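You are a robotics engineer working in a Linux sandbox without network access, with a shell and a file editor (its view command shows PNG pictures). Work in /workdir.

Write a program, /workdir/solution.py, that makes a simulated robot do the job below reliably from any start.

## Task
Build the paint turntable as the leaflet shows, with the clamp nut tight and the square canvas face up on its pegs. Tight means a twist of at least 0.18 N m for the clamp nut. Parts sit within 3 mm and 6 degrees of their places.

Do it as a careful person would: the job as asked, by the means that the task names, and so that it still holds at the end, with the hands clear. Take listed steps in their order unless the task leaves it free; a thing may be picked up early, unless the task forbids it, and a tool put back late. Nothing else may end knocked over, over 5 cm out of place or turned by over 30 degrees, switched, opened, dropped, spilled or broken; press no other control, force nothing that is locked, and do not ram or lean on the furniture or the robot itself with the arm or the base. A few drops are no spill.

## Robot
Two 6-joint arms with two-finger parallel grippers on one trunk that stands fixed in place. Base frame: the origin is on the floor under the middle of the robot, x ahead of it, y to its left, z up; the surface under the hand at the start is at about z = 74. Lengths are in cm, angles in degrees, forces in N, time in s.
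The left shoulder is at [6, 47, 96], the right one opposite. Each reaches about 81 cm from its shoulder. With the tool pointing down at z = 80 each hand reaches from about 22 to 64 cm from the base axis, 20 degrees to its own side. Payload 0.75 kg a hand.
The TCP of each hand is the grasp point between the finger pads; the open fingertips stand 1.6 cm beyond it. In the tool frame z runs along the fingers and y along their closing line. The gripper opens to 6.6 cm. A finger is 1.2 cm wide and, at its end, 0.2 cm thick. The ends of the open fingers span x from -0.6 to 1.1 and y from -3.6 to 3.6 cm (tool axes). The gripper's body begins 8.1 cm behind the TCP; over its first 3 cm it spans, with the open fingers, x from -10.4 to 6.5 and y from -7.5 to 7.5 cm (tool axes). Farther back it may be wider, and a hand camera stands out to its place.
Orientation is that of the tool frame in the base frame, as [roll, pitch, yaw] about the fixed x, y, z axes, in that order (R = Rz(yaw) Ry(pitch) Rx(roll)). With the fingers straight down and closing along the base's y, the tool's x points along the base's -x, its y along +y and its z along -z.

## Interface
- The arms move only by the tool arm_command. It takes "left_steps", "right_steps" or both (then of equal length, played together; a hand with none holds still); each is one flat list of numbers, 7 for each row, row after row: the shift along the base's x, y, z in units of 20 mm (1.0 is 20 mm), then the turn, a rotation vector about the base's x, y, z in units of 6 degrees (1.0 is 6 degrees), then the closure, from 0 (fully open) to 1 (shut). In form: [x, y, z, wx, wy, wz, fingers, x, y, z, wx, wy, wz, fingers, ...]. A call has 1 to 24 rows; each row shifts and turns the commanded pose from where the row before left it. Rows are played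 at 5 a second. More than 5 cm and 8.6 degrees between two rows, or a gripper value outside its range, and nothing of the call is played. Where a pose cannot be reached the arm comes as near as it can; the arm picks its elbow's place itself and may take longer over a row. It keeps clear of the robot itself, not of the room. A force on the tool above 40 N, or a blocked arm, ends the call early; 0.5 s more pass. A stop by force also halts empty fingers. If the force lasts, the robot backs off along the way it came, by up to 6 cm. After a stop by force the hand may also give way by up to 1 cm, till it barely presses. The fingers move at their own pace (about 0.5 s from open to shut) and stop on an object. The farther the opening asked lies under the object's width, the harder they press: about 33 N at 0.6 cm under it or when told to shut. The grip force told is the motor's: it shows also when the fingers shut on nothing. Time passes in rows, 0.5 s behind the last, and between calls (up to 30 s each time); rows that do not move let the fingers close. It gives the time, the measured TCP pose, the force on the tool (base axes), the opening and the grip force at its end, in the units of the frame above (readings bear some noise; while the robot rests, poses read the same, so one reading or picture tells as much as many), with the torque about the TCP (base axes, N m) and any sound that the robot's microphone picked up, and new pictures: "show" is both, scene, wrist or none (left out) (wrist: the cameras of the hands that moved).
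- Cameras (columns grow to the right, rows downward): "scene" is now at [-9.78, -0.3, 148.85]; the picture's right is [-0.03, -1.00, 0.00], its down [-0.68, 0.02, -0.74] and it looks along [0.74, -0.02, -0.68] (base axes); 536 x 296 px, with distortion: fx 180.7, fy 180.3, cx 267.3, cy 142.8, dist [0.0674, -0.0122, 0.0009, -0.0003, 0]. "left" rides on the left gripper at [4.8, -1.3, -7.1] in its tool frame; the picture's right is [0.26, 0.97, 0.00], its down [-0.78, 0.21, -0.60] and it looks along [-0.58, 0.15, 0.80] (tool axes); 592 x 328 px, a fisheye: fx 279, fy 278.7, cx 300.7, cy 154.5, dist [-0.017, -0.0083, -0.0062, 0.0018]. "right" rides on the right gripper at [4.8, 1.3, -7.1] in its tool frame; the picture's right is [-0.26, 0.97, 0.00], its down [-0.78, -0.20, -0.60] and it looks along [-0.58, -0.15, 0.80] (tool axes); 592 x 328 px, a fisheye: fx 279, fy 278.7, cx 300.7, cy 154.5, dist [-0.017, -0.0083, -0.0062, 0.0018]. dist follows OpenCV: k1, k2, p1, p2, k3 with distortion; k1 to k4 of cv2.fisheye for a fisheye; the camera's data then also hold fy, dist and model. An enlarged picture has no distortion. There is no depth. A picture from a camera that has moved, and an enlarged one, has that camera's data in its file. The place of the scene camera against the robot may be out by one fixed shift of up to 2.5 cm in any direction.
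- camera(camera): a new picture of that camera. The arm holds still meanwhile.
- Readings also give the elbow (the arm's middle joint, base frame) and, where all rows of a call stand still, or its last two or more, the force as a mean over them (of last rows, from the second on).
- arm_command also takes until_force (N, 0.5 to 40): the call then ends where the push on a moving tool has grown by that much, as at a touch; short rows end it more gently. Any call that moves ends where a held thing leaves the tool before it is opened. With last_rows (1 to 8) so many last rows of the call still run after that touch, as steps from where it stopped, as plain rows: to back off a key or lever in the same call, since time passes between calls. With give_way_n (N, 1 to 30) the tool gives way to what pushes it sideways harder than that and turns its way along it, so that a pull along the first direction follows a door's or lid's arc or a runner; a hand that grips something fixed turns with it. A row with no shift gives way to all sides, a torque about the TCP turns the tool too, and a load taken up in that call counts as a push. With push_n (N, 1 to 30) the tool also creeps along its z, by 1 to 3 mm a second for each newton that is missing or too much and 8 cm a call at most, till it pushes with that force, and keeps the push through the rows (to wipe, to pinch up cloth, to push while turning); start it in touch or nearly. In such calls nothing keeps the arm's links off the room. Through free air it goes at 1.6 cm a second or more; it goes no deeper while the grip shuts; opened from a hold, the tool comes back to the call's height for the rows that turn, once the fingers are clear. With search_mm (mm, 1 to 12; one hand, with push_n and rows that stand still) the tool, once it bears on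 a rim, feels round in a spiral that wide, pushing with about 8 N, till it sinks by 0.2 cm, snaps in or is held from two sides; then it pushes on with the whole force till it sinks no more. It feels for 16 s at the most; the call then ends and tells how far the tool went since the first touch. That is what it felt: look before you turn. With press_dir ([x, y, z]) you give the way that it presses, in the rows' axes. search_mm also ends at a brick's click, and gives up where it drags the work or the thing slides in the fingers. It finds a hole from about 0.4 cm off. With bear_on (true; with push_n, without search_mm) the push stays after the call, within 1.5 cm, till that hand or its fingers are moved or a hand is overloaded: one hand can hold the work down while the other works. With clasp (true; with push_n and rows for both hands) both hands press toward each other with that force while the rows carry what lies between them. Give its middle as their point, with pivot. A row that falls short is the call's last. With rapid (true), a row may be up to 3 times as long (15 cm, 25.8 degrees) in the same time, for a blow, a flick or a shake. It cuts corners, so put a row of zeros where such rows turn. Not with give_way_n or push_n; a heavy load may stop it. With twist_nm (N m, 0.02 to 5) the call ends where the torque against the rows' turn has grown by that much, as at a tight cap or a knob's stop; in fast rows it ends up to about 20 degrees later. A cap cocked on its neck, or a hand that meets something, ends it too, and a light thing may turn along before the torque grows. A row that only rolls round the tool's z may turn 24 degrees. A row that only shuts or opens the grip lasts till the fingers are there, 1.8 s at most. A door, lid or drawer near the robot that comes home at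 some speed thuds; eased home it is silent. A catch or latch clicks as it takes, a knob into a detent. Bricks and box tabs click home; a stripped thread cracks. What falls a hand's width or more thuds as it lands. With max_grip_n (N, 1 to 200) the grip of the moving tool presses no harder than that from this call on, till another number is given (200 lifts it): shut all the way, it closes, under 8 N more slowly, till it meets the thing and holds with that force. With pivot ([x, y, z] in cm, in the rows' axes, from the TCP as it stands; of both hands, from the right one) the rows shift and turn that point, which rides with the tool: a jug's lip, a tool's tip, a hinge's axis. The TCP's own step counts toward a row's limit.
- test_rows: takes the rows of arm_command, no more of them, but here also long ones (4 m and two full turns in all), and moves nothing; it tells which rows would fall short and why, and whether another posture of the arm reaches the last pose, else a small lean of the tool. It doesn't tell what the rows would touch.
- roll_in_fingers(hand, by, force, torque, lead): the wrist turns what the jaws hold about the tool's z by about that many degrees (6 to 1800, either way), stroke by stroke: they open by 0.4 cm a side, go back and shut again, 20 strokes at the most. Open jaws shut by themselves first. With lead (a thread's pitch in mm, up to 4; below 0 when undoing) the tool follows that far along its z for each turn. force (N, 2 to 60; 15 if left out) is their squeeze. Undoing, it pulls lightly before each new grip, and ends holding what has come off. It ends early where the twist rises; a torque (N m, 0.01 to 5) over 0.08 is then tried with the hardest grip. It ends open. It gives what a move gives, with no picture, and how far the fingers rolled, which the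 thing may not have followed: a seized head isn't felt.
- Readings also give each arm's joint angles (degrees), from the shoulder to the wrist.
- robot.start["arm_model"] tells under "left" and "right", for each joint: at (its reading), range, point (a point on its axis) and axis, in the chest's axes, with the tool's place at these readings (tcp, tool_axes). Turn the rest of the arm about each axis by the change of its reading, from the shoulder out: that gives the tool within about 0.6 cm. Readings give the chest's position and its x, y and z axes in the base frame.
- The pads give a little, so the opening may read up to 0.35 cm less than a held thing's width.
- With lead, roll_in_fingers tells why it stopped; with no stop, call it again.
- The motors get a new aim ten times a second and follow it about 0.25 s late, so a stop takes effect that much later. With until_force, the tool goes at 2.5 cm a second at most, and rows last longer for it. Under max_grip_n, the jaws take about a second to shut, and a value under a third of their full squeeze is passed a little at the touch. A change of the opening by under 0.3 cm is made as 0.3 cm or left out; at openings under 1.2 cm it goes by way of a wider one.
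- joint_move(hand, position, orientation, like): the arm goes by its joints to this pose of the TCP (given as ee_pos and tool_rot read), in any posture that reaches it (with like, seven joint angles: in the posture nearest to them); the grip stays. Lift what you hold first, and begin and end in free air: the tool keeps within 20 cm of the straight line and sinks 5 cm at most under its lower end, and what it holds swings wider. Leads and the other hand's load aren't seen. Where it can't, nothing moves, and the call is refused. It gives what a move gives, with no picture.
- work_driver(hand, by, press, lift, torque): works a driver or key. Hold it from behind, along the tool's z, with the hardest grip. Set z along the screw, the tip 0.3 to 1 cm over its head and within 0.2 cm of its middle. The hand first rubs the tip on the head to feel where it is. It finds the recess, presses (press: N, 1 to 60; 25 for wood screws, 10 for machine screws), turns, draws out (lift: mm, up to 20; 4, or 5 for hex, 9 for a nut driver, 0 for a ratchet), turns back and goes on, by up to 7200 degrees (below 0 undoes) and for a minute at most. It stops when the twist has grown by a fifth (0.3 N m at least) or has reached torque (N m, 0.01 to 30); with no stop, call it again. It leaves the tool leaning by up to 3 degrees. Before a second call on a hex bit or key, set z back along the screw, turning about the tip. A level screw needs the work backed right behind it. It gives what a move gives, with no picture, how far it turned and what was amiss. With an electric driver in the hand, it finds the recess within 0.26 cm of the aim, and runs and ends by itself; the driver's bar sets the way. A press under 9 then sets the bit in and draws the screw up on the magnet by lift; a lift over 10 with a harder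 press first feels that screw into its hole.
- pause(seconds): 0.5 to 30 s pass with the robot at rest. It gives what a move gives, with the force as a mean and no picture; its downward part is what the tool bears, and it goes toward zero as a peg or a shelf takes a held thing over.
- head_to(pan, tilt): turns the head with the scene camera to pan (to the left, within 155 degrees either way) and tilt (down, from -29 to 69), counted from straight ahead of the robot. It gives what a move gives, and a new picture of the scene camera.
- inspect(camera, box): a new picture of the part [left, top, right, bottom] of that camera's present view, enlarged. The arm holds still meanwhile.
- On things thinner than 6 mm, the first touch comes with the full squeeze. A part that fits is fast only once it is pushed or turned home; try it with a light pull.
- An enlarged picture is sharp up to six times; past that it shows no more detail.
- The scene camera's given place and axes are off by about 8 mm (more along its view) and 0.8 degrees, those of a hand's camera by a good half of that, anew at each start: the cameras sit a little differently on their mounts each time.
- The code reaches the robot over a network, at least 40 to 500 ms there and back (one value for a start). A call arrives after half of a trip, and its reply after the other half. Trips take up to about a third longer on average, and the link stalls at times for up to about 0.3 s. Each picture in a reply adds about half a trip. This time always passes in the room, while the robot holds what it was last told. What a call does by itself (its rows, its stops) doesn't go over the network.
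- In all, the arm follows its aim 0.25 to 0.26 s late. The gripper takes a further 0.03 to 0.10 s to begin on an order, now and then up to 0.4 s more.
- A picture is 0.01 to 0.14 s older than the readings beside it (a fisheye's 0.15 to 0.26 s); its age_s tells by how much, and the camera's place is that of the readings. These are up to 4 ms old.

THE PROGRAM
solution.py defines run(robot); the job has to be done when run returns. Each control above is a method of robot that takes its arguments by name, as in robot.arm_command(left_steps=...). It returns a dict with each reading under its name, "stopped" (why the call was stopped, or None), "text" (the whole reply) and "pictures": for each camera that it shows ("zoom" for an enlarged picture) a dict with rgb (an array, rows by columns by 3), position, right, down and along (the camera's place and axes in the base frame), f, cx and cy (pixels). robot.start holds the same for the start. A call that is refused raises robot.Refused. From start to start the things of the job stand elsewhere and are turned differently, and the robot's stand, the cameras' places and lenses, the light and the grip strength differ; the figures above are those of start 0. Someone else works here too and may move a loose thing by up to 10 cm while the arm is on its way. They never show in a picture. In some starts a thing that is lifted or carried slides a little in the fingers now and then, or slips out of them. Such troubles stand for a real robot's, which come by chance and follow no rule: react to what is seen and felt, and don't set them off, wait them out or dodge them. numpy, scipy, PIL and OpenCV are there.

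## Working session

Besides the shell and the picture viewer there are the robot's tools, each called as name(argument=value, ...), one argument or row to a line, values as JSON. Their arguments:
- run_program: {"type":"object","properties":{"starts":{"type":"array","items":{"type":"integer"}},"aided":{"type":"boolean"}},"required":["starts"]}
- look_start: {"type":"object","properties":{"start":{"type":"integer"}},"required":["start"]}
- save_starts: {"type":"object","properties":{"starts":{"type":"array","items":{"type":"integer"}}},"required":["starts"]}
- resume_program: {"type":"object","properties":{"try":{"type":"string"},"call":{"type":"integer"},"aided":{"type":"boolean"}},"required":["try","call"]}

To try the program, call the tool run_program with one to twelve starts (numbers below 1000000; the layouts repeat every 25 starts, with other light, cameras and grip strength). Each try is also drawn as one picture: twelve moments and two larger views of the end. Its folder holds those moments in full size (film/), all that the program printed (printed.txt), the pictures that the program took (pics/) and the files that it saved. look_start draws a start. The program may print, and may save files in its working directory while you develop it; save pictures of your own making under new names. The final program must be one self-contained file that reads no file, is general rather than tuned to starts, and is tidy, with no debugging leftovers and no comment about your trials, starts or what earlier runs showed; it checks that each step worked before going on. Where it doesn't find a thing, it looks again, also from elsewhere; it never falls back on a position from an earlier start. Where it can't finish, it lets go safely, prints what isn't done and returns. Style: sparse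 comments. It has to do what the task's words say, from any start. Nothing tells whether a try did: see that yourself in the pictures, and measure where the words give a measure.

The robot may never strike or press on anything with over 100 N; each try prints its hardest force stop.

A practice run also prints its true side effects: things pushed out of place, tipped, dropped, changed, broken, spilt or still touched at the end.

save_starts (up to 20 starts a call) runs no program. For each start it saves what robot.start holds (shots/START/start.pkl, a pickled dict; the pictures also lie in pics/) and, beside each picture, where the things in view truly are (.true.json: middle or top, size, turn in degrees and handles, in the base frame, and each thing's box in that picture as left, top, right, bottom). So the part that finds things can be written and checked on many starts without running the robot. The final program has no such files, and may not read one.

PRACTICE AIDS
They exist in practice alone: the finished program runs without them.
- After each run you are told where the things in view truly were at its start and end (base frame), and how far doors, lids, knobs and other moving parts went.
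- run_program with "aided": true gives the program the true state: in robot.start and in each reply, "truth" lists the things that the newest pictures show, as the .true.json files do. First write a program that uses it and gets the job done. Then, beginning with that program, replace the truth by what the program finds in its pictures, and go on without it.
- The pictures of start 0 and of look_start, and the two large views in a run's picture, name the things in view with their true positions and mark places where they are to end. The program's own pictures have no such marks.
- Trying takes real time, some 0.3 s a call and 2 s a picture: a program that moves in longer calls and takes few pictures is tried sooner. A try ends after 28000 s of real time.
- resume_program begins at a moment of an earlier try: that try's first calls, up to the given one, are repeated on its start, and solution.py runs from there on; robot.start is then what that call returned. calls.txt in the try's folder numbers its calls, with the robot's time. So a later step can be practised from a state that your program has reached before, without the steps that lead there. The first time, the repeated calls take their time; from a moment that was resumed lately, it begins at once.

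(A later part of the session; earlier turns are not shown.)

```bash
cd /workdir; cat src/i_build.py
```

```text
# ---------------------------------------------------------------- building

LIGHT_GRIP = 2
Leg = collections.namedtuple("Leg", "thing hand G tool seat by T")


def first(option):
    return option[0]


class Builder(Handler):

    def stages(self, thing):
        """Free places where a part may be set down for another grip."""
        kind, found = thing.kind, []
        spots = [apply(self.base, [x, y, 0]) for x, y in ((-10.5, 5.5), (-11, -1), (-5.5, 10.5), (-7.5, 7.5), (-8, 2), (2, 11))]
        spots += [apply(self.ground.board, [x, y, 0]) for x, y in ((-6, 20), (-5, 29), (-4, 38), (4, 24), (4, 34))]
        tilts = [] if kind is PEG else [np.eye(3)]
        if thing.T[2, 2] < 0.7 or kind is PEG:
            tilts += [turn(EZ * a * DEG) @ kind.rests[-1 if kind is PEG else 1] for a in range(0, 360, 60)]
        if kind.long:
            tilts = [turn(EZ * a * DEG) for a in (0, 45, 90, 135)]
        bodies = [body for body in self.bodies(thing) if body[0] not in (TABLE_MODEL, BOARD_MODEL, PLATE_MODEL)]
        for R in tilts:
            fitting = []
            for spot in spots:
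                T = self.ground.dropped(kind, pose(spot - R @ kind.middle, R))
                cloud = apply(T, kind.cloud)
                if np.ptp(self.ground.height(cloud * 1.0)) == 0 and clearance(np.c_[cloud, np.full(len(cloud), 1.2)][None], bodies)[0] > 0:
                    fitting.append(T)
            found += fitting if len(tilts) == 1 else fitting[:2] + fitting[2:][-2:]
        return found

    def route(self, kind, goals):
        """The first leg of the cheapest way to bring a part of this kind to any goal (a seat, and a turn of the turntable)."""
        known = {}

        def costs(node, hand, thing):
            if (id(node), hand) not in known:
                seat, by, T = node
                known[id(node), hand] = self.ways(hand, kind, T, 0.6 if seat else 1.2, None, thing, by)
            return known[id(node), hand]

        def legs(a, b, thing):
            for hand in self.hands:
                if np.isfinite(costs(a, hand, thing)[0]).any():
                    put, tools = costs(b, hand, thing)
                    total = costs(a, hand, thing)[0] + (1.5 * put + self.bother(hand, *b) if b[0] else put + 1.5)
                    yield total.min(), Leg(thing, hand, kind.grasps[total.argmin()], tools[total.argmin()], *b)

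        ends = [(seat, by, self.place_of(seat, by)) for seat, by in goals]
        starts = [(thing, (None, 0.0, thing.T)) for thing in self.things if thing.kind is kind]
        best = min([option for thing, start in starts for end in ends for option in legs(start, end, thing)] + [(np.inf, None)], key=first)
        if best[0] < 4.5 or not starts or kind not in LOOSE:
            return best[1]
        thing, start = min(starts, key=lambda item: min(costs(item[1], hand, item[0])[0].min() for hand in self.hands))
        waiting = [(None, 0.0, T) for T in self.stages(thing)]
        reached, (cost, leg, node) = {}, (0.0, None, start)
        while cost + 1.5 < best[0]:
            for other in waiting:
                for more, step in legs(node, other, thing):
                    if cost + more < reached.get(id(other), (np.inf,))[0]:
                        reached[id(other)] = cost + more, leg or step, other
            if not reached:
                break
            cost, leg, node = reached.pop(id(min(reached.values(), key=first)[2]))
            waiting = [other for other in waiting if other is not node]
            best = min([best] + [(cost + more, leg) for end in ends for more, _ in legs(node, end, thing)], key=first)
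        print('route', best[0], len(known))
        return best[1]

    def bother(self, hand, seat, by, T):
        """The further cost of a goal: for turning the turntable, for a hole that the nut hides, and for a wall's slant."""
        outward, home = (point - self.base[:3, 3] for point in (T[:3, 3], hand.shoulder))
        behind = seat.kind is PEG and abs(wrap(heading(outward) - heading(home))) > 125 * DEG
        return (0.7 + 0.2 * abs(by)) * (by != 0) + 2 * behind + 3 * angle_between(seat.T[:3, 2], EZ) * (seat.kind is WALL)

    def goals(self, seats):
        """For each eighth of a turn the seat that gets there soonest, and the turn that it takes."""
        kind, found = seats[0].kind, {}
        period = 8 if kind is PEG else 4 if kind.long else 2
        for k in (0, 1, -1, 2, -2, 3, -3, 4):
            for seat in seats:
                found.setdefault((round(heading(seat.T[:3, 0]) / (45 * DEG)) + k) % period, (seat, k * 45 * DEG))
        return list(found.values())

    def fetch(self, seats):
        """Takes a part so that it can be put in one of the seats, turning the turntable or changing the grip on the way."""
        kind, turns = seats[0].kind, 2 * (seats[0].kind in (BLUE, WASHER, NUT, PEG))
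        for _ in range(10):
            if kind in LOOSE and not any(thing.kind is kind for thing in self.things):
                self.hunt(kind)
            if not any(thing.kind is kind for thing in self.things):
                self.ghosts = []
                raise Trouble(f"the {kind.name} is not to be found")
            leg = self.route(kind, self.goals(seats) if turns else [(seat, 0.0) for seat in seats])
            if leg is None:
                raise Trouble(f"the {kind.name} is out of reach")
            print('leg', kind.name, leg.hand.name, 'lean %.0f' % np.degrees(angle_between(leg.tool[:3,2],-EZ)), leg.G[:3,3], bool(leg.seat), np.degrees(leg.by), leg.T[:3,3])
            if leg.by:
                self.turn_to(heading(self.rotor[:3, 0]) + leg.by, 8 * DEG)
                turns -= 1
                continue
            self.park(self.other(leg.hand))
            if self.pick(leg.hand, leg.thing, leg.G):
                if leg.seat:
                    return leg
                self.put_down(leg.hand, leg.T, leg.tool)
        raise Trouble(f"the {kind.name} cannot be taken")

    def place_of(self, seat, by=0.0):
        return self.base @ self.rotor @ spin(by) @ seat.T if seat.turning else self.base @ seat.T

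    def measure(self, hand, seat):
        """Measures the held part and its seat in the same pictures."""
        kind, T, wide = hand.held.kind, hand.T @ hand.held.T, hand.look()
        if kind is CANVAS:
            self.check_load(hand, [wide])
            near, T = self.witness(), hand.T @ hand.held.T
            starts = [T] + search(near, kind.solid, [T], lattice(0.15, 0.9, 0.9, 0), 2, 2)
            fit = max((Fit([near], kind.solid, S, [0.4, 0.4, 0.12, 0.008, 0.008, 0.02], (5, 3), T) for S in starts), key=lambda f: f.score)
            print('head sees %.2f' % fit.score, offset(fit.T, T))
            if fit.score > 0.4:
                self.ground.base = T @ inv(fit.T) @ self.anchor
        elif kind is WALL:
            near = self.witness()
            self.check_base(hand, [wide])
            near.T = self.base @ inv(self.anchor) @ near.T
            self.check_load(hand, [near, wide], self.rotor_bodies() + self.fixed_bodies())
        else:
            mouth = apply(self.place_of(seat), EZ * seat.catch)
            part = lattice(1.8, 1.8, 1.8, 0) + kind.middle if kind.long else kind.solid.bounds.corners * 1.2
            near = hand.look(np.vstack([apply(T, part), mouth + lattice(1.5, 1.5, 1.5, 0)]))
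            self.check_load(hand, [wide, near] if kind.long else [near], self.rotor_bodies())
            self.check_base(hand, [wide] if seat.turning else [wide, near])
            if seat.turning:
                self.check_rotor(hand, [near] if len(self.on_rotor) == 1 else [wide, near], 10 * DEG)
        self.last_view, self.last_wide = near, wide

    def aim(self, hand, seat):
        """The tool pose that seats the held part, and how high the part stands over its seat."""
        self.measure(hand, seat)
        self.note('', hand, seat)
        tool = self.aimed(hand, self.place_of(seat))
        return tool, -hand.error(tool, hand.held.T[:3, 3], 1)[2]

    def insert(self, hand, seat, tool):
        """Sets the held part into its seat. It is lifted and aimed anew when it lands on the rim, but never once it is in."""
        self.travel(hand, shifted(self.aimed(hand, self.place_of(seat), tool), EZ * (seat.entry + (1.8 if seat.kind in LOOSE else 2.8))))
        if seat.kind is PEG:
            hand.fingers(0, LIGHT_GRIP)
        tool, _ = self.aim(hand, seat)
        if seat.entry > seat.catch:
            hand.settle(shifted(tool, EZ * (seat.entry + 0.5)), 0.14, hand.held.T[:3, 3])
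            self.lower(hand, shifted(tool, EZ * (seat.catch + 0.45)), seat.entry - seat.catch - 0.45)
        for attempt in range(12):
            if attempt or seat.entry == seat.catch:
                hand.settle(shifted(tool, EZ * (seat.catch + 0.45)), 0.12, hand.held.T[:3, 3], (1, 1, 0.3) + seat.kind.lever)
            tool, _ = self.aim(hand, seat)
            aside = flat(2.4 * attempt) * 0.035 * np.sqrt(attempt) * (attempt > 1)
            self.lower(hand, shifted(tool, aside + seat.rest * EZ), seat.catch - seat.rest)
            tool, height = self.aim(hand, seat)
            if height < seat.safe:
                if height > seat.rest + 0.3:
                    self.lower(hand, shifted(tool, seat.rest * EZ), height)
                return
        raise Trouble(f"the {seat.kind.name} does not go in")

    def note(self, *what):
        pass

    def shoves(self, hand, by):
        """Ways for shut fingers to push an arm round by an angle: cost, and tool poses from behind the arm to its end."""
        way, shape = np.sign(by), hand.shape(0.0)
        bare = shape * [1, 1, 1, 0]
        still = self.standing() + self.lying()
        arms = [heading(self.base[:3, :3] @ self.rotor[:3, :3] @ thing.T[:3, 0]) + side
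                for thing in self.on_rotor if thing.kind.long for side in (0, np.pi)]
        for arm, lean, swivel in itertools.product(arms, (0, 12, 24, 36), (0, -25, 25)):
            R = tool_axes(heading(self.base[:3, 3] - hand.shoulder) + swivel * DEG, lean * DEG)

            def tool(angle):
                return pose(apply(self.base, 5.0 * EZ) + 7.7 * flat(angle) - R @ FINGERTIP, R)

            ends = [hand.joints(tool(arm + by - way * a * DEG)) for a in range(42, 5, -2)]
            if max(hand.strain(ends[0]), hand.strain(ends[-1])) > 1:
                continue
            touching = self.room(hand, ends, bare, self.rotor_bodies(by))[0] < 0
            lag = (43 - 2 * touching.argmax()) * DEG
            turned = np.linspace(-way * 12 * DEG, by, int(abs(by) / (10 * DEG)) + 3)
            tools = [tool(arm + a - way * lag) for a in turned]
            joints = [hand.joints(T) for T in tools]
            strain = max(hand.strain(q) for q in joints + [hand.joints(shifted(tools[k], 6 * EZ)) for k in (0, -1)])
            if touching[0] or not touching.any() or strain > 1:
                continue
            ahead = [self.room(hand, [q], shape, self.rotor_bodies(a + way * 12 * DEG))[0] for q, a in zip(joints, turned)]
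            spare = min(self.room(hand, joints, shape, still)[0].min(), np.min(ahead))
            if spare > 0.2:
                yield 3 * strain + lean / 40 + 2 * ramp(spare, 1.0, 0.2) + 2 * lag, tools

    def sight_rotor(self, hand, scope):
        """Measures the turntable, and tells its two arms apart by their colours."""
        view = hand.look()
        self.check_base(hand, [view])
        score = self.check_rotor(hand, [view], min(scope, 46 * DEG) if len(self.on_rotor) > 2 else scope)
        if len(self.on_rotor) > 2:
            along = np.array([(x, 0, FLANGE + ARM_HEIGHT) for x in np.arange(-8.4, 8.5, 0.4) if abs(x) > 2])
            blueness = []
            for angle in (0, np.pi / 2):
                uv = view.pixels(apply(self.base @ self.rotor @ spin(angle), along))
                colour = np.log(view.sample(view.rgb, uv[None])[0][view.usable(uv)] + 6.0)
                blueness.append(np.median(colour[:, 2] - colour[:, 0]) if len(colour) > 4 else 0)
            if blueness[0] > blueness[1] + 0.3:
                self.rotor = self.rotor @ spin(np.pi / 2)
                for thing in self.on_rotor:
                    thing.T = spin(-np.pi / 2 * (thing.kind is PEG)) @ thing.T
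        return score

    def turn_to(self, angle, within, period=2 * np.pi):
        """Pushes the turntable round till its yellow arm points the given way."""
        for _ in range(9):
            by = wrap(angle - heading(self.rotor[:3, 0]), period)
            if abs(by) < within:
                return
            by = np.clip(by, -100 * DEG, 100 * DEG)
            options = [(*shove, hand) for hand in self.hands for shove in self.shoves(hand, by)]
            if not options:
                raise Trouble("no hand can push the turntable round")
            cost, tools, hand = min(options, key=lambda option: option[0])
            print('shove', np.degrees(by), hand.name, cost, len(options))
            self.park(self.other(hand))
            hand.closure = 1.0
            self.travel(hand, shifted(tools[0], 6 * EZ))
            hand.go(*tools, step=1.2, free=False)
            hand.go(nudged(tools[-1], 0.7 * offset(tools[-2], tools[-1])), shifted(tools[-2], 7 * EZ), step=1.5, free=False)
            self.rotor = self.rotor @ spin(by)
            hand.fingers(OPENING)
            self.sight_rotor(hand, 44 * DEG)
        raise Trouble("the turntable does not stay where it is turned")
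```

```bash
cd /workdir; cat src/j_nut.py src/k_panels.py src/l_job.py
```

```text
QUARTER = np.pi / 2
PITCH, TIGHT = 0.125, 0.29
SWEPT_MODEL = Solid([Round(HUB_SEAT + FLANGE, HUB_SEAT + FLANGE + ARM_HEIGHT, ARM_HALF + 0.2)])


class Fitter(Builder):

    def sight_part(self, hand, seat, highest):
        """How high a part stands over its seat, by how much it is tilted, and how well it is seen."""
        kind, place = seat.kind, self.place_of(seat)
        part = lattice(2.5, 2.5, 2.5, 0) + kind.middle if kind.long else kind.solid.bounds.corners * 1.2
        wide, near = hand.look(), hand.look(np.vstack([apply(shifted(place, EZ * z), part) for z in (-0.5, highest)]))
        self.check_base(hand, [wide])
        if self.on_rotor:
            self.check_rotor(hand, [wide, near], 20 * DEG)
        place, views = self.place_of(seat), [wide, near] if kind.long else [near]
        screen = Group(self.rotor_bodies() + [(HAND_MODEL, self.other(hand).T)])
        shifts = np.array([EZ * z for z in np.arange(-0.1, highest, 0.05)])
        starts = [place] + search(near, kind.solid, [place], shifts, int(near.f[0] / 150) + 1, 3, screen)
        sigma = play(place, place, [0.03, 0.03, 1.0, 0.05, 0.05, 0.03])
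        fit = max((Fit(views, kind.solid, T, sigma, (int(near.f[0] / 100) + 4, 4), place, screen) for T in starts), key=lambda f: f.score)
        self.last_view, self.last_T = near, fit.T
        return fit.T[2, 3] - place[2, 3], angle_between(fit.T[:3, 2], place[:3, 2]), fit.score

    def crank_pose(self, R, angle, z=5.3):
        return pose(apply(self.base, z * EZ) + 7.4 * flat(angle) - R @ FINGERTIP, R)

    def crankings(self, holder, hand, nut):
        """Ways for one hand to hold the nut while the other pushes the arms round: cost, grip, pusher's axes, end of its arc."""
        still, grips, pushes = self.standing() + self.lying(), [], []
        for G, S in itertools.product(NUT.grasps[-4:], NUT.turns):
            joints = [holder.joints(shifted(nut @ S @ G, way)) for way in (0 * EZ, 4 * EZ)]
            strain = max(holder.strain(q) for q in joints)
            if strain < 1 and self.room(holder, joints, holder.shape(4.4), still + [(SWEPT_MODEL, self.base)])[0].min() > 0.05:
                grips.append((2 * strain, nut @ S @ G))
        home, shape = heading(hand.shoulder - self.base[:3, 3]), hand.shape(0.0)
        for lean, swivel, roll, end in itertools.product((20, 30, 40, 48, 55), (-25, -10, 10, 25), (0, -90, 90, -130, 130), (0, 25, 50, 75, 100)):
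            R, end = tool_axes(home + np.pi + swivel * DEG, lean * DEG) @ about_z(roll * DEG), home + end * DEG
            joints = [hand.joints(self.crank_pose(R, end - a * DEG, z)) for a in range(0, 121, 30) for z in (5.3, 8.0)]
            strain = max(hand.strain(q) for q in joints)
            if strain < 1:
                pushes.append((2 * strain, R, end, joints))
        for cost, R, end, joints in sorted(pushes, key=first)[:90]:
            points = hand.sweep(joints, shape)
            if clearance(points, still).min() > 0.5:
                for more, grip in sorted(grips, key=first)[:24]:
                    spare = clearance(points, holder.bodies(grip, 4.4)).min()
                    if spare > 0.5:
                        yield cost + more + 3 * ramp(spare, 3.5, 0.5), grip, R, end

    def crank(self, hand, R, end, gently):
        """One stroke of a quarter turn. A gentle one ends when the nut is tight. Returns the twist on the holding hand."""
        holder, bare, arm = self.other(hand), hand.shape(0.0) * [1, 1, 1, 0], heading((self.base @ self.rotor)[:3, 0])
        q = hand.joints(self.crank_pose(R, end))
        lag = next((a for a in np.arange(40, 4, -2) * DEG if self.room(hand, [q], bare, self.rotor_bodies(end + a - arm))[0][0] < 0), 0.2)
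        by = (end + lag - arm - 20 * DEG) % QUARTER + 20 * DEG
        angle, twist = end + lag - by - 38 * DEG, 0.0
        way = [self.crank_pose(R, angle, 8.2)] * 2
        if np.linalg.norm(hand.T[:3, 3] - way[0][:3, 3]) > 16:
            self.travel(hand, way[0])
        way.append(self.crank_pose(R, angle))
        while angle < end and twist < TIGHT:
            angle = min(angle + (16 if not gently else 9 if twist > 0.1 else 24) * DEG, end)
            way.append(self.crank_pose(R, angle))
            if gently:
                hand.go(*way, step=2.0, free=False)
                way, twist = [], hand.reply[holder.name + "_wrist_torque"][2]
                if twist > 0.2:
                    twist = np.mean([self.robot.pause(seconds=0.5)[holder.name + "_wrist_torque"][2] for _ in range(3)])
        if gently:
            short = wrap(end - heading(apply(hand.T, FINGERTIP) - self.base[:3, 3]))
            angle, by = end - short - 6 * DEG, by - short
        back = [self.crank_pose(R, angle - a * DEG, z) for a, z in ((0, 5.3), (8, 5.3), (12, 8.2), (50, 8.4))]
        hand.go(*way, *back, step=2.6, free=False)
        self.rotor = self.rotor @ spin(by)
        return twist

    def tighten(self):
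        """Holds the nut still and cranks the arms round under it."""
        for holder in self.right, self.left:
            hand = self.other(holder)
            options = list(self.crankings(holder, hand, self.place_of(NUT_SEAT)))
            if options:
                break
        else:
            raise Trouble("the hands cannot share the room at the nut")
        _, grip, R, end = min(options, key=first)
        reach = pose(grip[:3, 3] - self.place_of(NUT_SEAT)[:3, 3], grip[:3, :3])
        self.park(hand)
        holder.closure, hand.closure = 1 - 4.5 / OPENING, 1.0
        self.travel(holder, shifted(grip, EZ + 5 * retreat(grip)))
        self.sight_rotor(holder, QUARTER)
        heights, twist = [], 0.0
        while twist < TIGHT:
            heights.append(self.sight_part(holder, NUT_SEAT, 1.2)[0])
            if len(heights) > 4 and heights[-5] - heights[-1] < 0.1:
                break
            grip = shifted(reach, self.place_of(NUT_SEAT)[:3, 3] + EZ * (heights[-1] - 0.08))
            holder.settle(grip, 0.1, free=False)
            holder.fingers(0)
            fast = int(np.clip((heights[-1] - 0.17) / (PITCH / 4), 0, 7))
            for _ in range(fast or 3):
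                twist = self.crank(hand, R, end, not fast)
                print('crank', heights[-1], fast, twist, self.robot.n)
                if twist > TIGHT:
                    break
            holder.fingers(4.5)
        holder.go(shifted(holder.T, 4.5 * retreat(grip)), step=1.5)
        self.park(hand)
        self.sight_rotor(holder, QUARTER)
        height = self.sight_part(holder, NUT_SEAT, 1.2)[0]
        if twist < TIGHT or height > 0.2:
            raise Trouble("the clamp nut does not get tight")
CANVAS_LEVEL = FLANGE + ARM_HEIGHT - PIN + SHOULDER


def canvas_seat(side, tilt):
    """The canvas on its pegs, hinged up about the two that lie across from the given side."""
    hinge = spin((side + 0.5) * QUARTER) @ pose([-5.65, 0, CANVAS_LEVEL])
    return Seat(CANVAS, hinge @ pose(R=about_y(-tilt)) @ pose([5.65, 0, 0]), 1.1, 1.1, 0.5, 0.2)


def wall_seat(side, tilt=0.0):
    """A wall in its slots, or standing in their mouths with its top leaning inward."""
    if not tilt:
        return Seat(WALL, spin(side * QUARTER) @ pose([0, SLOT, PLATE]), 2.8, 2.8, 2.2, 0.2, False)
    return Seat(WALL, spin(side * QUARTER) @ pose([0, SLOT, POST - 0.22], turn(EX * tilt)), 0.3, 0.3, 0.16, -0.05, False)


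class Finisher(Fitter):

    def sight_built(self, view, seat, highest):
        """How a part lies against its seat in a picture from the head, and how well it is seen."""
        kind, place = seat.kind, self.place_of(seat)
        screen = Group([body for body in self.fixed_bodies() + self.rotor_bodies()
                        if body[0] is not kind.solid or np.linalg.norm(body[1][:3, 3] - place[:3, 3]) > 1])
        starts = [place] + search(view, kind.solid, [place], lattice(0.15, 0, 0, highest / 2) + EZ * highest / 2, 2, 2, screen)
        sigma = play(place, place, [0.15, 0.15, 0.6, 0.04, 0.04, 0.05])
        fit = max((Fit([view], kind.solid, T, sigma, (5, 3), place, screen) for T in starts), key=lambda f: f.score)
        self.last_view, self.last_T = view, fit.T
        return offset(fit.T, place), fit.score

    def lay_canvas(self):
        self.rotor = pose(EZ * HUB_SEAT) @ spin(heading(self.rotor[:3, 0]))
        leg = self.fetch([canvas_seat(side, 9 * DEG) for side in range(4)])
        hand = leg.hand
        self.insert(hand, leg.seat, leg.tool)
        for gap in (2.4, 3.2, 4.0):
            hand.fingers(gap)
        self.let_go(hand, 4.4)
        self.on_rotor.append(Thing(CANVAS, canvas_seat(0, 0).T))
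        self.park(hand)
        self.sight_built(self.witness(), canvas_seat(0, 0), 1.2)

    def right_wall(self, hand, side):
        """Opens the fingers to a fork and pushes a leaning wall upright, so that it slides down its slots."""
        foot, gap = self.base @ wall_seat(side, 1e-6).T, 1.8
        wall = hand.T @ hand.held.T
        tilt, inward = angle_between(wall[:3, 2], foot[:3, 2]), -np.sign(hand.T[:3, 1] @ foot[:3, 1])
        tip = FINGERTIP + EY * inward * gap / 2
        axis, start = foot[:3, 0], apply(hand.T, FINGERTIP + EY * inward * 0.15)
        for extra in (0, 0.25, 0.5, 0.75, 1.0):
            way = []
            for angle in np.linspace(0, tilt, 9):
                R = turn(axis * angle * extra) @ hand.T[:3, :3]
                way.append(pose(foot[:3, 3] + turn(-axis * angle) @ (start - foot[:3, 3]) - R @ tip, R))
            if hand.strain(hand.joints(way[-1])) < 0.8:
                break
        print('righting', np.degrees(tilt), extra, hand.strain(hand.joints(way[-1])))
        hand.held = None
        hand.fingers(gap)
        hand.go(*way, step=1.0, free=False)
        return way

    def stand_wall(self, side):
        leg = self.fetch([wall_seat(side, tilt * DEG) for tilt in (0, 10, 15, 20, 25, 30)])
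        hand = leg.hand
        self.insert(hand, leg.seat, leg.tool)
        if leg.seat.T[2, 2] < 0.999:
            self.right_wall(hand, side)
            hand.go(shifted(hand.T, retreat(hand.T) * 4.5), step=1.5, free=False)
        else:
            self.let_go(hand)
        self.on_base.append(Thing(WALL, wall_seat(side).T))
        self.sight_built(self.witness(), wall_seat(side), 3.0)


# ---------------------------------------------------------------- the job

class Job(Finisher):

    def set_up(self):
        self.find_station()
        self.calibrate()
        self.align_head()
        self.survey()

    def install(self, seats):
        """Puts a loose part into one of the seats and checks that it stays there."""
        leg = self.fetch(seats)
        self.insert(leg.hand, leg.seat, leg.tool)
        self.let_go(leg.hand)
        height, tilt, score = self.sight_part(leg.hand, leg.seat, leg.seat.entry + 0.3)
        if score < 0.25 or height > leg.seat.safe + 0.1:
            raise Trouble(f"the {leg.seat.kind.name} did not stay in its place")
        return leg.hand, leg.seat

    def perch_bearing(self):
        self.install([BEARING_SEAT])

    def press_bearing(self):
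        """Presses the bearing down its spindle with both fingertips, as upright as the reach allows."""
        options = []
        for hand, lean in itertools.product(self.hands, range(0, 41, 2)):
            R = tool_axes(heading(self.base[:3, 3] - hand.shoulder), lean * DEG)
            tip = np.array([0.2 + 0.5 * min(lean / 6, 1), 0, FINGERTIP[2]])
            strain = max(hand.strain(hand.joints(pose(apply(self.base, z * EZ) - R @ tip, R))) for z in (2.5, 8.5))
            if strain < 0.95:
                options.append((lean / 10 + strain, hand, R, tip))
        _, hand, R, tip = min(options, key=first)
        self.park(self.other(hand))
        hand.closure = 0.0
        self.travel(hand, pose(apply(self.base, 9 * EZ) - R @ tip, R))
        for _ in range(4):
            height, tilt, score = self.sight_part(hand, BEARING_SEAT, 3.0)
            if score < 0.25:
                raise Trouble("the bearing is not on its spindle")
            if height < 0.12:
                self.on_base.append(Thing(BEARING, BEARING_SEAT.T))
                return
            top = apply(self.base, EZ * HUB_SEAT) + 0.08 * flat(heading(self.base[:3, 3] - hand.shoulder)) * (R[2, 2] > -0.99)
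            hand.fingers(2.0)
            hand.settle(pose(top + EZ * (height + 0.5) - R @ tip, R), 0.08, tip)
            self.press(hand, R, tip, top, 30)
            hand.go(pose(apply(self.base, 9 * EZ) - R @ tip, R), step=1.5, free=False)
            hand.fingers(OPENING)
        raise Trouble("the bearing does not go down")

    def fit_hub(self):
        hand, _ = self.install([HUB_PLACE])
        self.on_rotor.append(Thing(HUB, pose()))
        self.check_rotor(hand, [hand.look(apply(self.base @ self.rotor, HUB_MODEL.bounds.corners))], 45 * DEG)

    def fit_yellow(self):
        _, seat = self.install(YELLOW_SEATS)
        self.rotor = self.rotor @ spin(heading(seat.T[:3, 0]))
        self.on_rotor.append(Thing(YELLOW, YELLOW_SEATS[0].T))

    def fit(self, seat):
        self.install([seat])
        self.on_rotor.append(Thing(seat.kind, seat.T))

    def tighten_nut(self):
        self.tighten()
        self.on_rotor.append(Thing(NUT, NUT_SEAT.T))

    def empty_holes(self):
        return [seat for seat in PEG_SEATS
                if not any(thing.kind is PEG and np.linalg.norm(thing.T[:3, 3] - seat.T[:3, 3]) < 1 for thing in self.on_rotor)]

    def fit_pegs(self):
        while self.empty_holes():
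            _, seat = self.install(self.empty_holes())
            self.on_rotor.append(Thing(PEG, seat.T))
        self.turn_to(45 * DEG, 3 * DEG, np.pi)
        self.park()
        view = self.witness()
        for seat in PEG_SEATS:
            self.sight_built(view, seat, 0.9)

    def free_hands(self):
        """Sets down what the hands hold and draws them back."""
        for hand in self.hands:
            hand.rest()
            if hand.held and not hand.gripping(hand.held.kind.width):
                hand.held = None
            if hand.held:
                kind = hand.held.kind
                hand.go(shifted(hand.T, 4 * EZ), step=1.2, free=False)
                places = self.stages(Thing(kind, hand.T @ hand.held.T)) if kind in LOOSE else []
                options = [(*self.ways(hand, kind, T, 0.6, [inv(hand.held.T)]), T) for T in places]
                cost, tools, T = min(options + [([np.inf], None, None)], key=lambda option: option[0][0])
                if np.isinf(cost[0]):
                    raise Trouble(f"there is no place to set the {kind.name} down")
                self.put_down(hand, T, tools[0])
            elif hand.T[2, 3] < BOARD + 18:
                hand.fingers(min(hand.gap + 1, OPENING))
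                hand.go(shifted(hand.T, retreat(hand.T) * 4.5), step=1.5, free=False)
        self.park()

    def persist(self, step):
        for tries_left in range(5, -1, -1):
            try:
                return step()
            except (Trouble, self.robot.Refused) as trouble:
                print("Setback:", trouble)
                if not tries_left:
                    raise
                self.free_hands()
                self.witness()
                self.survey()

    def steps(self):
        return [("the bearing is not on the spindle", self.perch_bearing),
                ("the bearing is not pressed home", self.press_bearing),
                ("the hub is not fitted", self.fit_hub),
                ("the yellow arm is not fitted", self.fit_yellow),
                ("the blue arm is not fitted", lambda: self.fit(BLUE_SEAT)),
                ("the washer is not fitted", lambda: self.fit(WASHER_SEAT)),
                ("the clamp nut is not on the stud", lambda: self.install([NUT_SEAT])),
                ("the clamp nut is not tight", self.tighten_nut),
                ("the pegs are not all in", self.fit_pegs),
                ("the canvas is not on its pegs", self.lay_canvas),
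                ("the far wall is not in", lambda: self.stand_wall(3)),
                ("the left wall is not in", lambda: self.stand_wall(0)),
                ("the right wall is not in", lambda: self.stand_wall(2)),
                ("the near wall is not in", lambda: self.stand_wall(1))]
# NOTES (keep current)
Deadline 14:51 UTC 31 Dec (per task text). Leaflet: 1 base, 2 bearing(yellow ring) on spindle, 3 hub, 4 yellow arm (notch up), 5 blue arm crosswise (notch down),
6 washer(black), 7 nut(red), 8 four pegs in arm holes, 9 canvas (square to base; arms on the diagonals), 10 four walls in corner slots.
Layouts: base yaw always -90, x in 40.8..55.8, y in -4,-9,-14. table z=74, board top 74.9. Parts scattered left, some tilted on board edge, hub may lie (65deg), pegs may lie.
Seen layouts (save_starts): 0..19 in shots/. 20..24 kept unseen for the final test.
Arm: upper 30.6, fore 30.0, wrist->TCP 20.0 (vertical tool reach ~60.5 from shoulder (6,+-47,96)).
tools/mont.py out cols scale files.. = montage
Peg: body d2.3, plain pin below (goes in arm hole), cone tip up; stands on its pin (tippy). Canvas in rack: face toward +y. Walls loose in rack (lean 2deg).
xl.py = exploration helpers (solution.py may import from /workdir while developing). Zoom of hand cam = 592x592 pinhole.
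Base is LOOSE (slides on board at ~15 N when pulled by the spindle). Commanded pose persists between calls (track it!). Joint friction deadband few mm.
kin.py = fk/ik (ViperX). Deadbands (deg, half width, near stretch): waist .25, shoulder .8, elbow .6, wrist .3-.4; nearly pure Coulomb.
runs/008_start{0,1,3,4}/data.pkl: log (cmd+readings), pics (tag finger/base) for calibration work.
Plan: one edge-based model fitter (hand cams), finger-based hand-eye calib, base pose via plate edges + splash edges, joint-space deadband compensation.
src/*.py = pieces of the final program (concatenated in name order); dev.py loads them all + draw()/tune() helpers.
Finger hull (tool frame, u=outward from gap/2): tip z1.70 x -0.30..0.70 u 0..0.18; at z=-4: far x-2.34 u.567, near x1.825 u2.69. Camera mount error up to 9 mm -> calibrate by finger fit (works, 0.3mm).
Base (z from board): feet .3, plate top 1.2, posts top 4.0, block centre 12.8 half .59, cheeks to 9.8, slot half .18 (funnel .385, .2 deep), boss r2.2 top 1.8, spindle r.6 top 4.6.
Joints creep toward the command (tau~25 s) and the READINGS FOLLOW it (no hidden backlash; true-read const to 0.2mm). Picture is 0.22 s old: wait 0.5 s extra after a move. Fisheye centre -0.5 px.
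```

```bash
cd /workdir; ls runs | tail -12; ls runs/067_start0 | grep -v -e dbg_ -e view_ | head -50; cat runs/067_start0/printed.txt | cut -c1-220 | tail -75
```

```text
061_start0
062_start0
063_start0
064_start0
065_start0
066_start0
067_start0
067_start1
067_start12
067_start2
067_start4
067_start6
calls.txt
film
film.png
pics
printed.txt
solution.py
state_cal.pkl
state_s0.pkl
state_s1.pkl
state_s10.pkl
state_s11.pkl
state_s12.pkl
state_s13.pkl
state_s2.pkl
state_s3.pkl
state_s4.pkl
state_s5.pkl
state_s6.pkl
state_s7.pkl
state_s8.pkl
state_s9.pkl
   sight_part 809 peg h -0.07 tilt 0.6 score 0.64[([49.5, 1.2, 82.4], -176.0, 0)] 2.8s
shove -9.99791131904612 right 0.9310931122515312 29
witness 0.71 2114 [-0.01 -0.    0.   -0.   -0.    0.  ]
   sight_built 817 peg [ 0.09  0.08 -0.01 -0.6  -0.69 -0.01] score 0.79[([41.3, -8.5, 82.4], -78.0, 0)] 0.0s
   sight_built 817 peg [ 0.04  0.07 -0.16 -0.22  1.43 -0.01] score 0.81[([50.3, -8.5, 82.4], -82.0, 0)] 0.0s
   sight_built 817 peg [ 0.03  0.09 -0.22  0.49  1.46  0.02] score 0.81[([50.2, 0.6, 82.4], 175.0, 0)] 0.0s
   sight_built 817 peg [ 0.05  0.05 -0.07 -0.21  0.08 -0.  ] score 0.83[([41.2, 0.5, 82.4], -71.0, 0)] 0.0s
## checkpoint s8 call 817 clock 1486.4
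leg canvas right lean 81 [ 2.11 -7.4   0.83] True 0.0 [46.08 -3.54 84.51]
   spot 819 canvas True 0.86[ 46.08 -42.16  82.55] 0.1s
   spot 821 canvas True 0.85[ 46.07 -42.17  82.53] 0.1s
witness 0.74 1224 [ 0.02 -0.    0.   -0.   -0.    0.  ]
head sees 0.91 [-0.41  0.93 -0.12  0.02  0.01  0.08]
 * 830  canvas [ 0.18  0.33  3.44 -0.74  0.47  0.49] 0.78 gap 1.6 [([46.0, -3.8, 89.0], -179.0, 9)]
witness 0.72 1422 [ 0.01 -0.    0.   -0.   -0.   -0.  ]
head sees 0.91 [-0.41  0.9  -0.09  0.02  0.    0.08]
 * 834  canvas [-0.03  0.02  1.6   0.32 -0.24  0.19] 0.74 gap 1.6 [([45.8, -4.1, 87.1], -179.0, 9)]
witness 0.69 1568 [-0.03 -0.    0.    0.   -0.   -0.  ]
head sees 0.65 [-0.48  0.68 -0.1  -0.    0.01  0.07]
 * 841  canvas [-0.09 -0.45  0.16 -1.88  0.5  -2.33] 0.59 gap 1.6 [([45.7, -4.2, 85.7], -179.0, 10)]
witness 0.70 1706 [ 0.01  0.01  0.   -0.   -0.   -0.  ]
   sight_built 850 canvas [-0.02 -0.14 -0.24 -0.11 -0.02 -0.07] score 0.98[([45.5, -4.2, 84.4], -180.0, 0)] 0.1s
## checkpoint s9 call 850 clock 1549.4
leg wall right lean 25 [-3.15  0.   11.09] True 0.0 [58.81 -3.47 78.68]
   spot 852 wall True 0.68[ 46.43 -35.25  74.95] 0.1s
   spot 854 wall True 0.83[ 45.99 -35.34  75.09] 0.1s
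witness 0.73 1670 [-0.  0.  0. -0. -0.  0.]
 * 862  wall [ 0.16 -0.82  1.55 -4.62  1.02 -1.45] 0.87 gap 0.2 [([56.8, -4.4, 85.4], 89.0, 19)]
witness 0.72 1605 [ 0.01  0.    0.   -0.   -0.    0.  ]
 * 867  wall [-0.26  0.05  0.97  0.83 -0.19 -0.15] 0.87 gap 0.2 [([56.6, -4.1, 84.6], 90.0, 20)]
witness 0.72 1574 [ 0.01 -0.01  0.   -0.   -0.   -0.  ]
 * 884  wall [-0.13  0.02  0.12  0.03 -0.49 -0.09] 0.90 gap 0.2 [([56.8, -4.0, 83.6], 90.0, 20)]
righting 20.49225176004302 0 0.3331784593873198
witness 0.73 1781 [-0.03  0.01 -0.   -0.    0.   -0.  ]
   sight_built 888 wall [-0.03  0.01 -0.15 -0.02 -0.08 -0.3 ] score 0.81[([58.5, -4.0, 81.6], 90.0, 2)] 0.0s
## checkpoint s10 call 888 clock 1607.5
leg wall right lean 25 [-3.15  0.   11.09] True 0.0 [45.92  9.26 78.68]
   spot 890 wall True 0.68[ 46.27 -30.78  74.92] 0.0s
   spot 892 wall True 0.77[ 46.12 -30.83  75.06] 0.1s
witness 0.77 1349 [ 0. -0.  0. -0.  0. -0.]
 * 900  wall [-0.05 -0.33  2.28 -1.24  0.72  0.03] 0.89 gap 0.2 [([45.7, 6.7, 86.0], 0.0, 19)]
witness 0.76 1183 [ 0.  0.  0. -0. -0.  0.]
 * 904  wall [-0.42  0.03  0.69 -1.92  1.08  0.47] 0.64 gap 0.2 [([45.6, 6.9, 84.3], 0.0, 20)]
witness 0.75 1171 [ 0.  0.  0. -0. -0.  0.]
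 * 918  wall [ 0.02  0.06 -0.07  2.92 -0.15  0.02] 0.89 gap 0.23 [([45.8, 6.7, 83.6], 0.0, 23)]
righting 22.915336205178576 0 0.6330053021485029
witness 0.74 1313 [-0.  0.  0.  0. -0. -0.]
   sight_built 922 wall [ 0.01 -0.01  0.07 -1.27 -0.25  0.01] score 0.94[([45.7, 8.9, 81.6], 0.0, 1)] 0.0s
## checkpoint s11 call 922 clock 1662.4
leg wall right lean 0 [ 0.11  0.   11.1 ] True 0.0 [ 46.07 -16.33  76.1 ]
   spot 924 wall True 0.66[ 46.17 -26.2   74.91] 0.1s
   spot 926 wall True 0.80[ 46.11 -26.31  74.98] 0.1s
witness 0.70 1887 [-0.01  0.   -0.    0.    0.    0.  ]
 * 934  wall [ 0.48 -0.15  5.13 -0.12  0.25 -0.09] 0.84 gap 0.2 [([45.8, -21.8, 80.4], 0.0, 3), ([45.9, -16.8, 87.1], 0.0, 1)]
witness 0.69 1771 [ 0.  0. -0.  0.  0.  0.]
 * 938  wall [ 0.1   0.01  3.22  0.13 -0.22 -0.18] 0.86 gap 0.2 [([45.8, -21.8, 80.4], 0.0, 3), ([45.4, -16.6, 85.3], 0.0, 0)]
witness 0.69 1729 [ 0.02 -0.   -0.    0.    0.    0.  ]
 * 958  wall [-0.9  -0.15  0.89 -0.62  6.47 -0.1 ] 0.84 gap 0.23 [([45.8, -21.8, 80.4], 0.0, 3), ([44.9, -16.7, 83.0], 0.0, 7)]
witness 0.64 2027 [-0.01 -0.   -0.    0.    0.   -0.  ]
   sight_built 965 wall [-0.14 -0.38  0.03  0.45  5.55  0.41] score 0.81[([44.8, -16.8, 83.0], 0.0, 7)] 0.1s
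## checkpoint s12 call 965 clock 1727.9
leg wall right lean 0 [ 0.11  0.   11.1 ] True 0.0 [33.2  -3.61 76.1 ]
   spot 967 wall True 0.67[ 46.46 -21.69  74.93] 0.1s
   spot 969 wall True 0.86[ 46.33 -21.74  75.02] 0.1s
witness 0.62 1369 [-0.01  0.01 -0.    0.    0.    0.  ]
 * 978  wall [ 0.2   0.52  5.53  3.19 -0.26  0.35] 0.90 gap 0.2 [([33.1, -3.8, 87.1], 91.0, 4)]
witness 0.59 1318 [-0.01 -0.   -0.    0.    0.   -0.  ]
 * 983  wall [-0.01 -0.05  3.35  0.03 -0.09  0.03] 0.93 gap 0.2 [([32.9, -4.1, 84.9], 90.0, 0)]
witness 0.62 1288 [-0.01  0.01 -0.    0.    0.    0.  ]
 * 1000  wall [-0.01 -0.09  0.25  0.18 -0.36  0.04] 0.95 gap 0.2 [([33.0, -4.1, 81.7], 90.0, 0)]
witness 0.58 1518 [ 0.02 -0.02  0.    0.   -0.    0.  ]
   sight_built 1003 wall [ 0.   -0.07  0.11  0.01  0.63  0.05] score 0.96[([33.1, -4.1, 81.6], 90.0, 1)] 0.0s
## checkpoint s13 call 1003 clock 1785.5

DONE [0, 1, 2, 3, 4, 5, 6, 7, 8, 9, 10, 11, 12, 13] calls 1004 clock 1790.6 real 3139 cpu 172 mem 647
```

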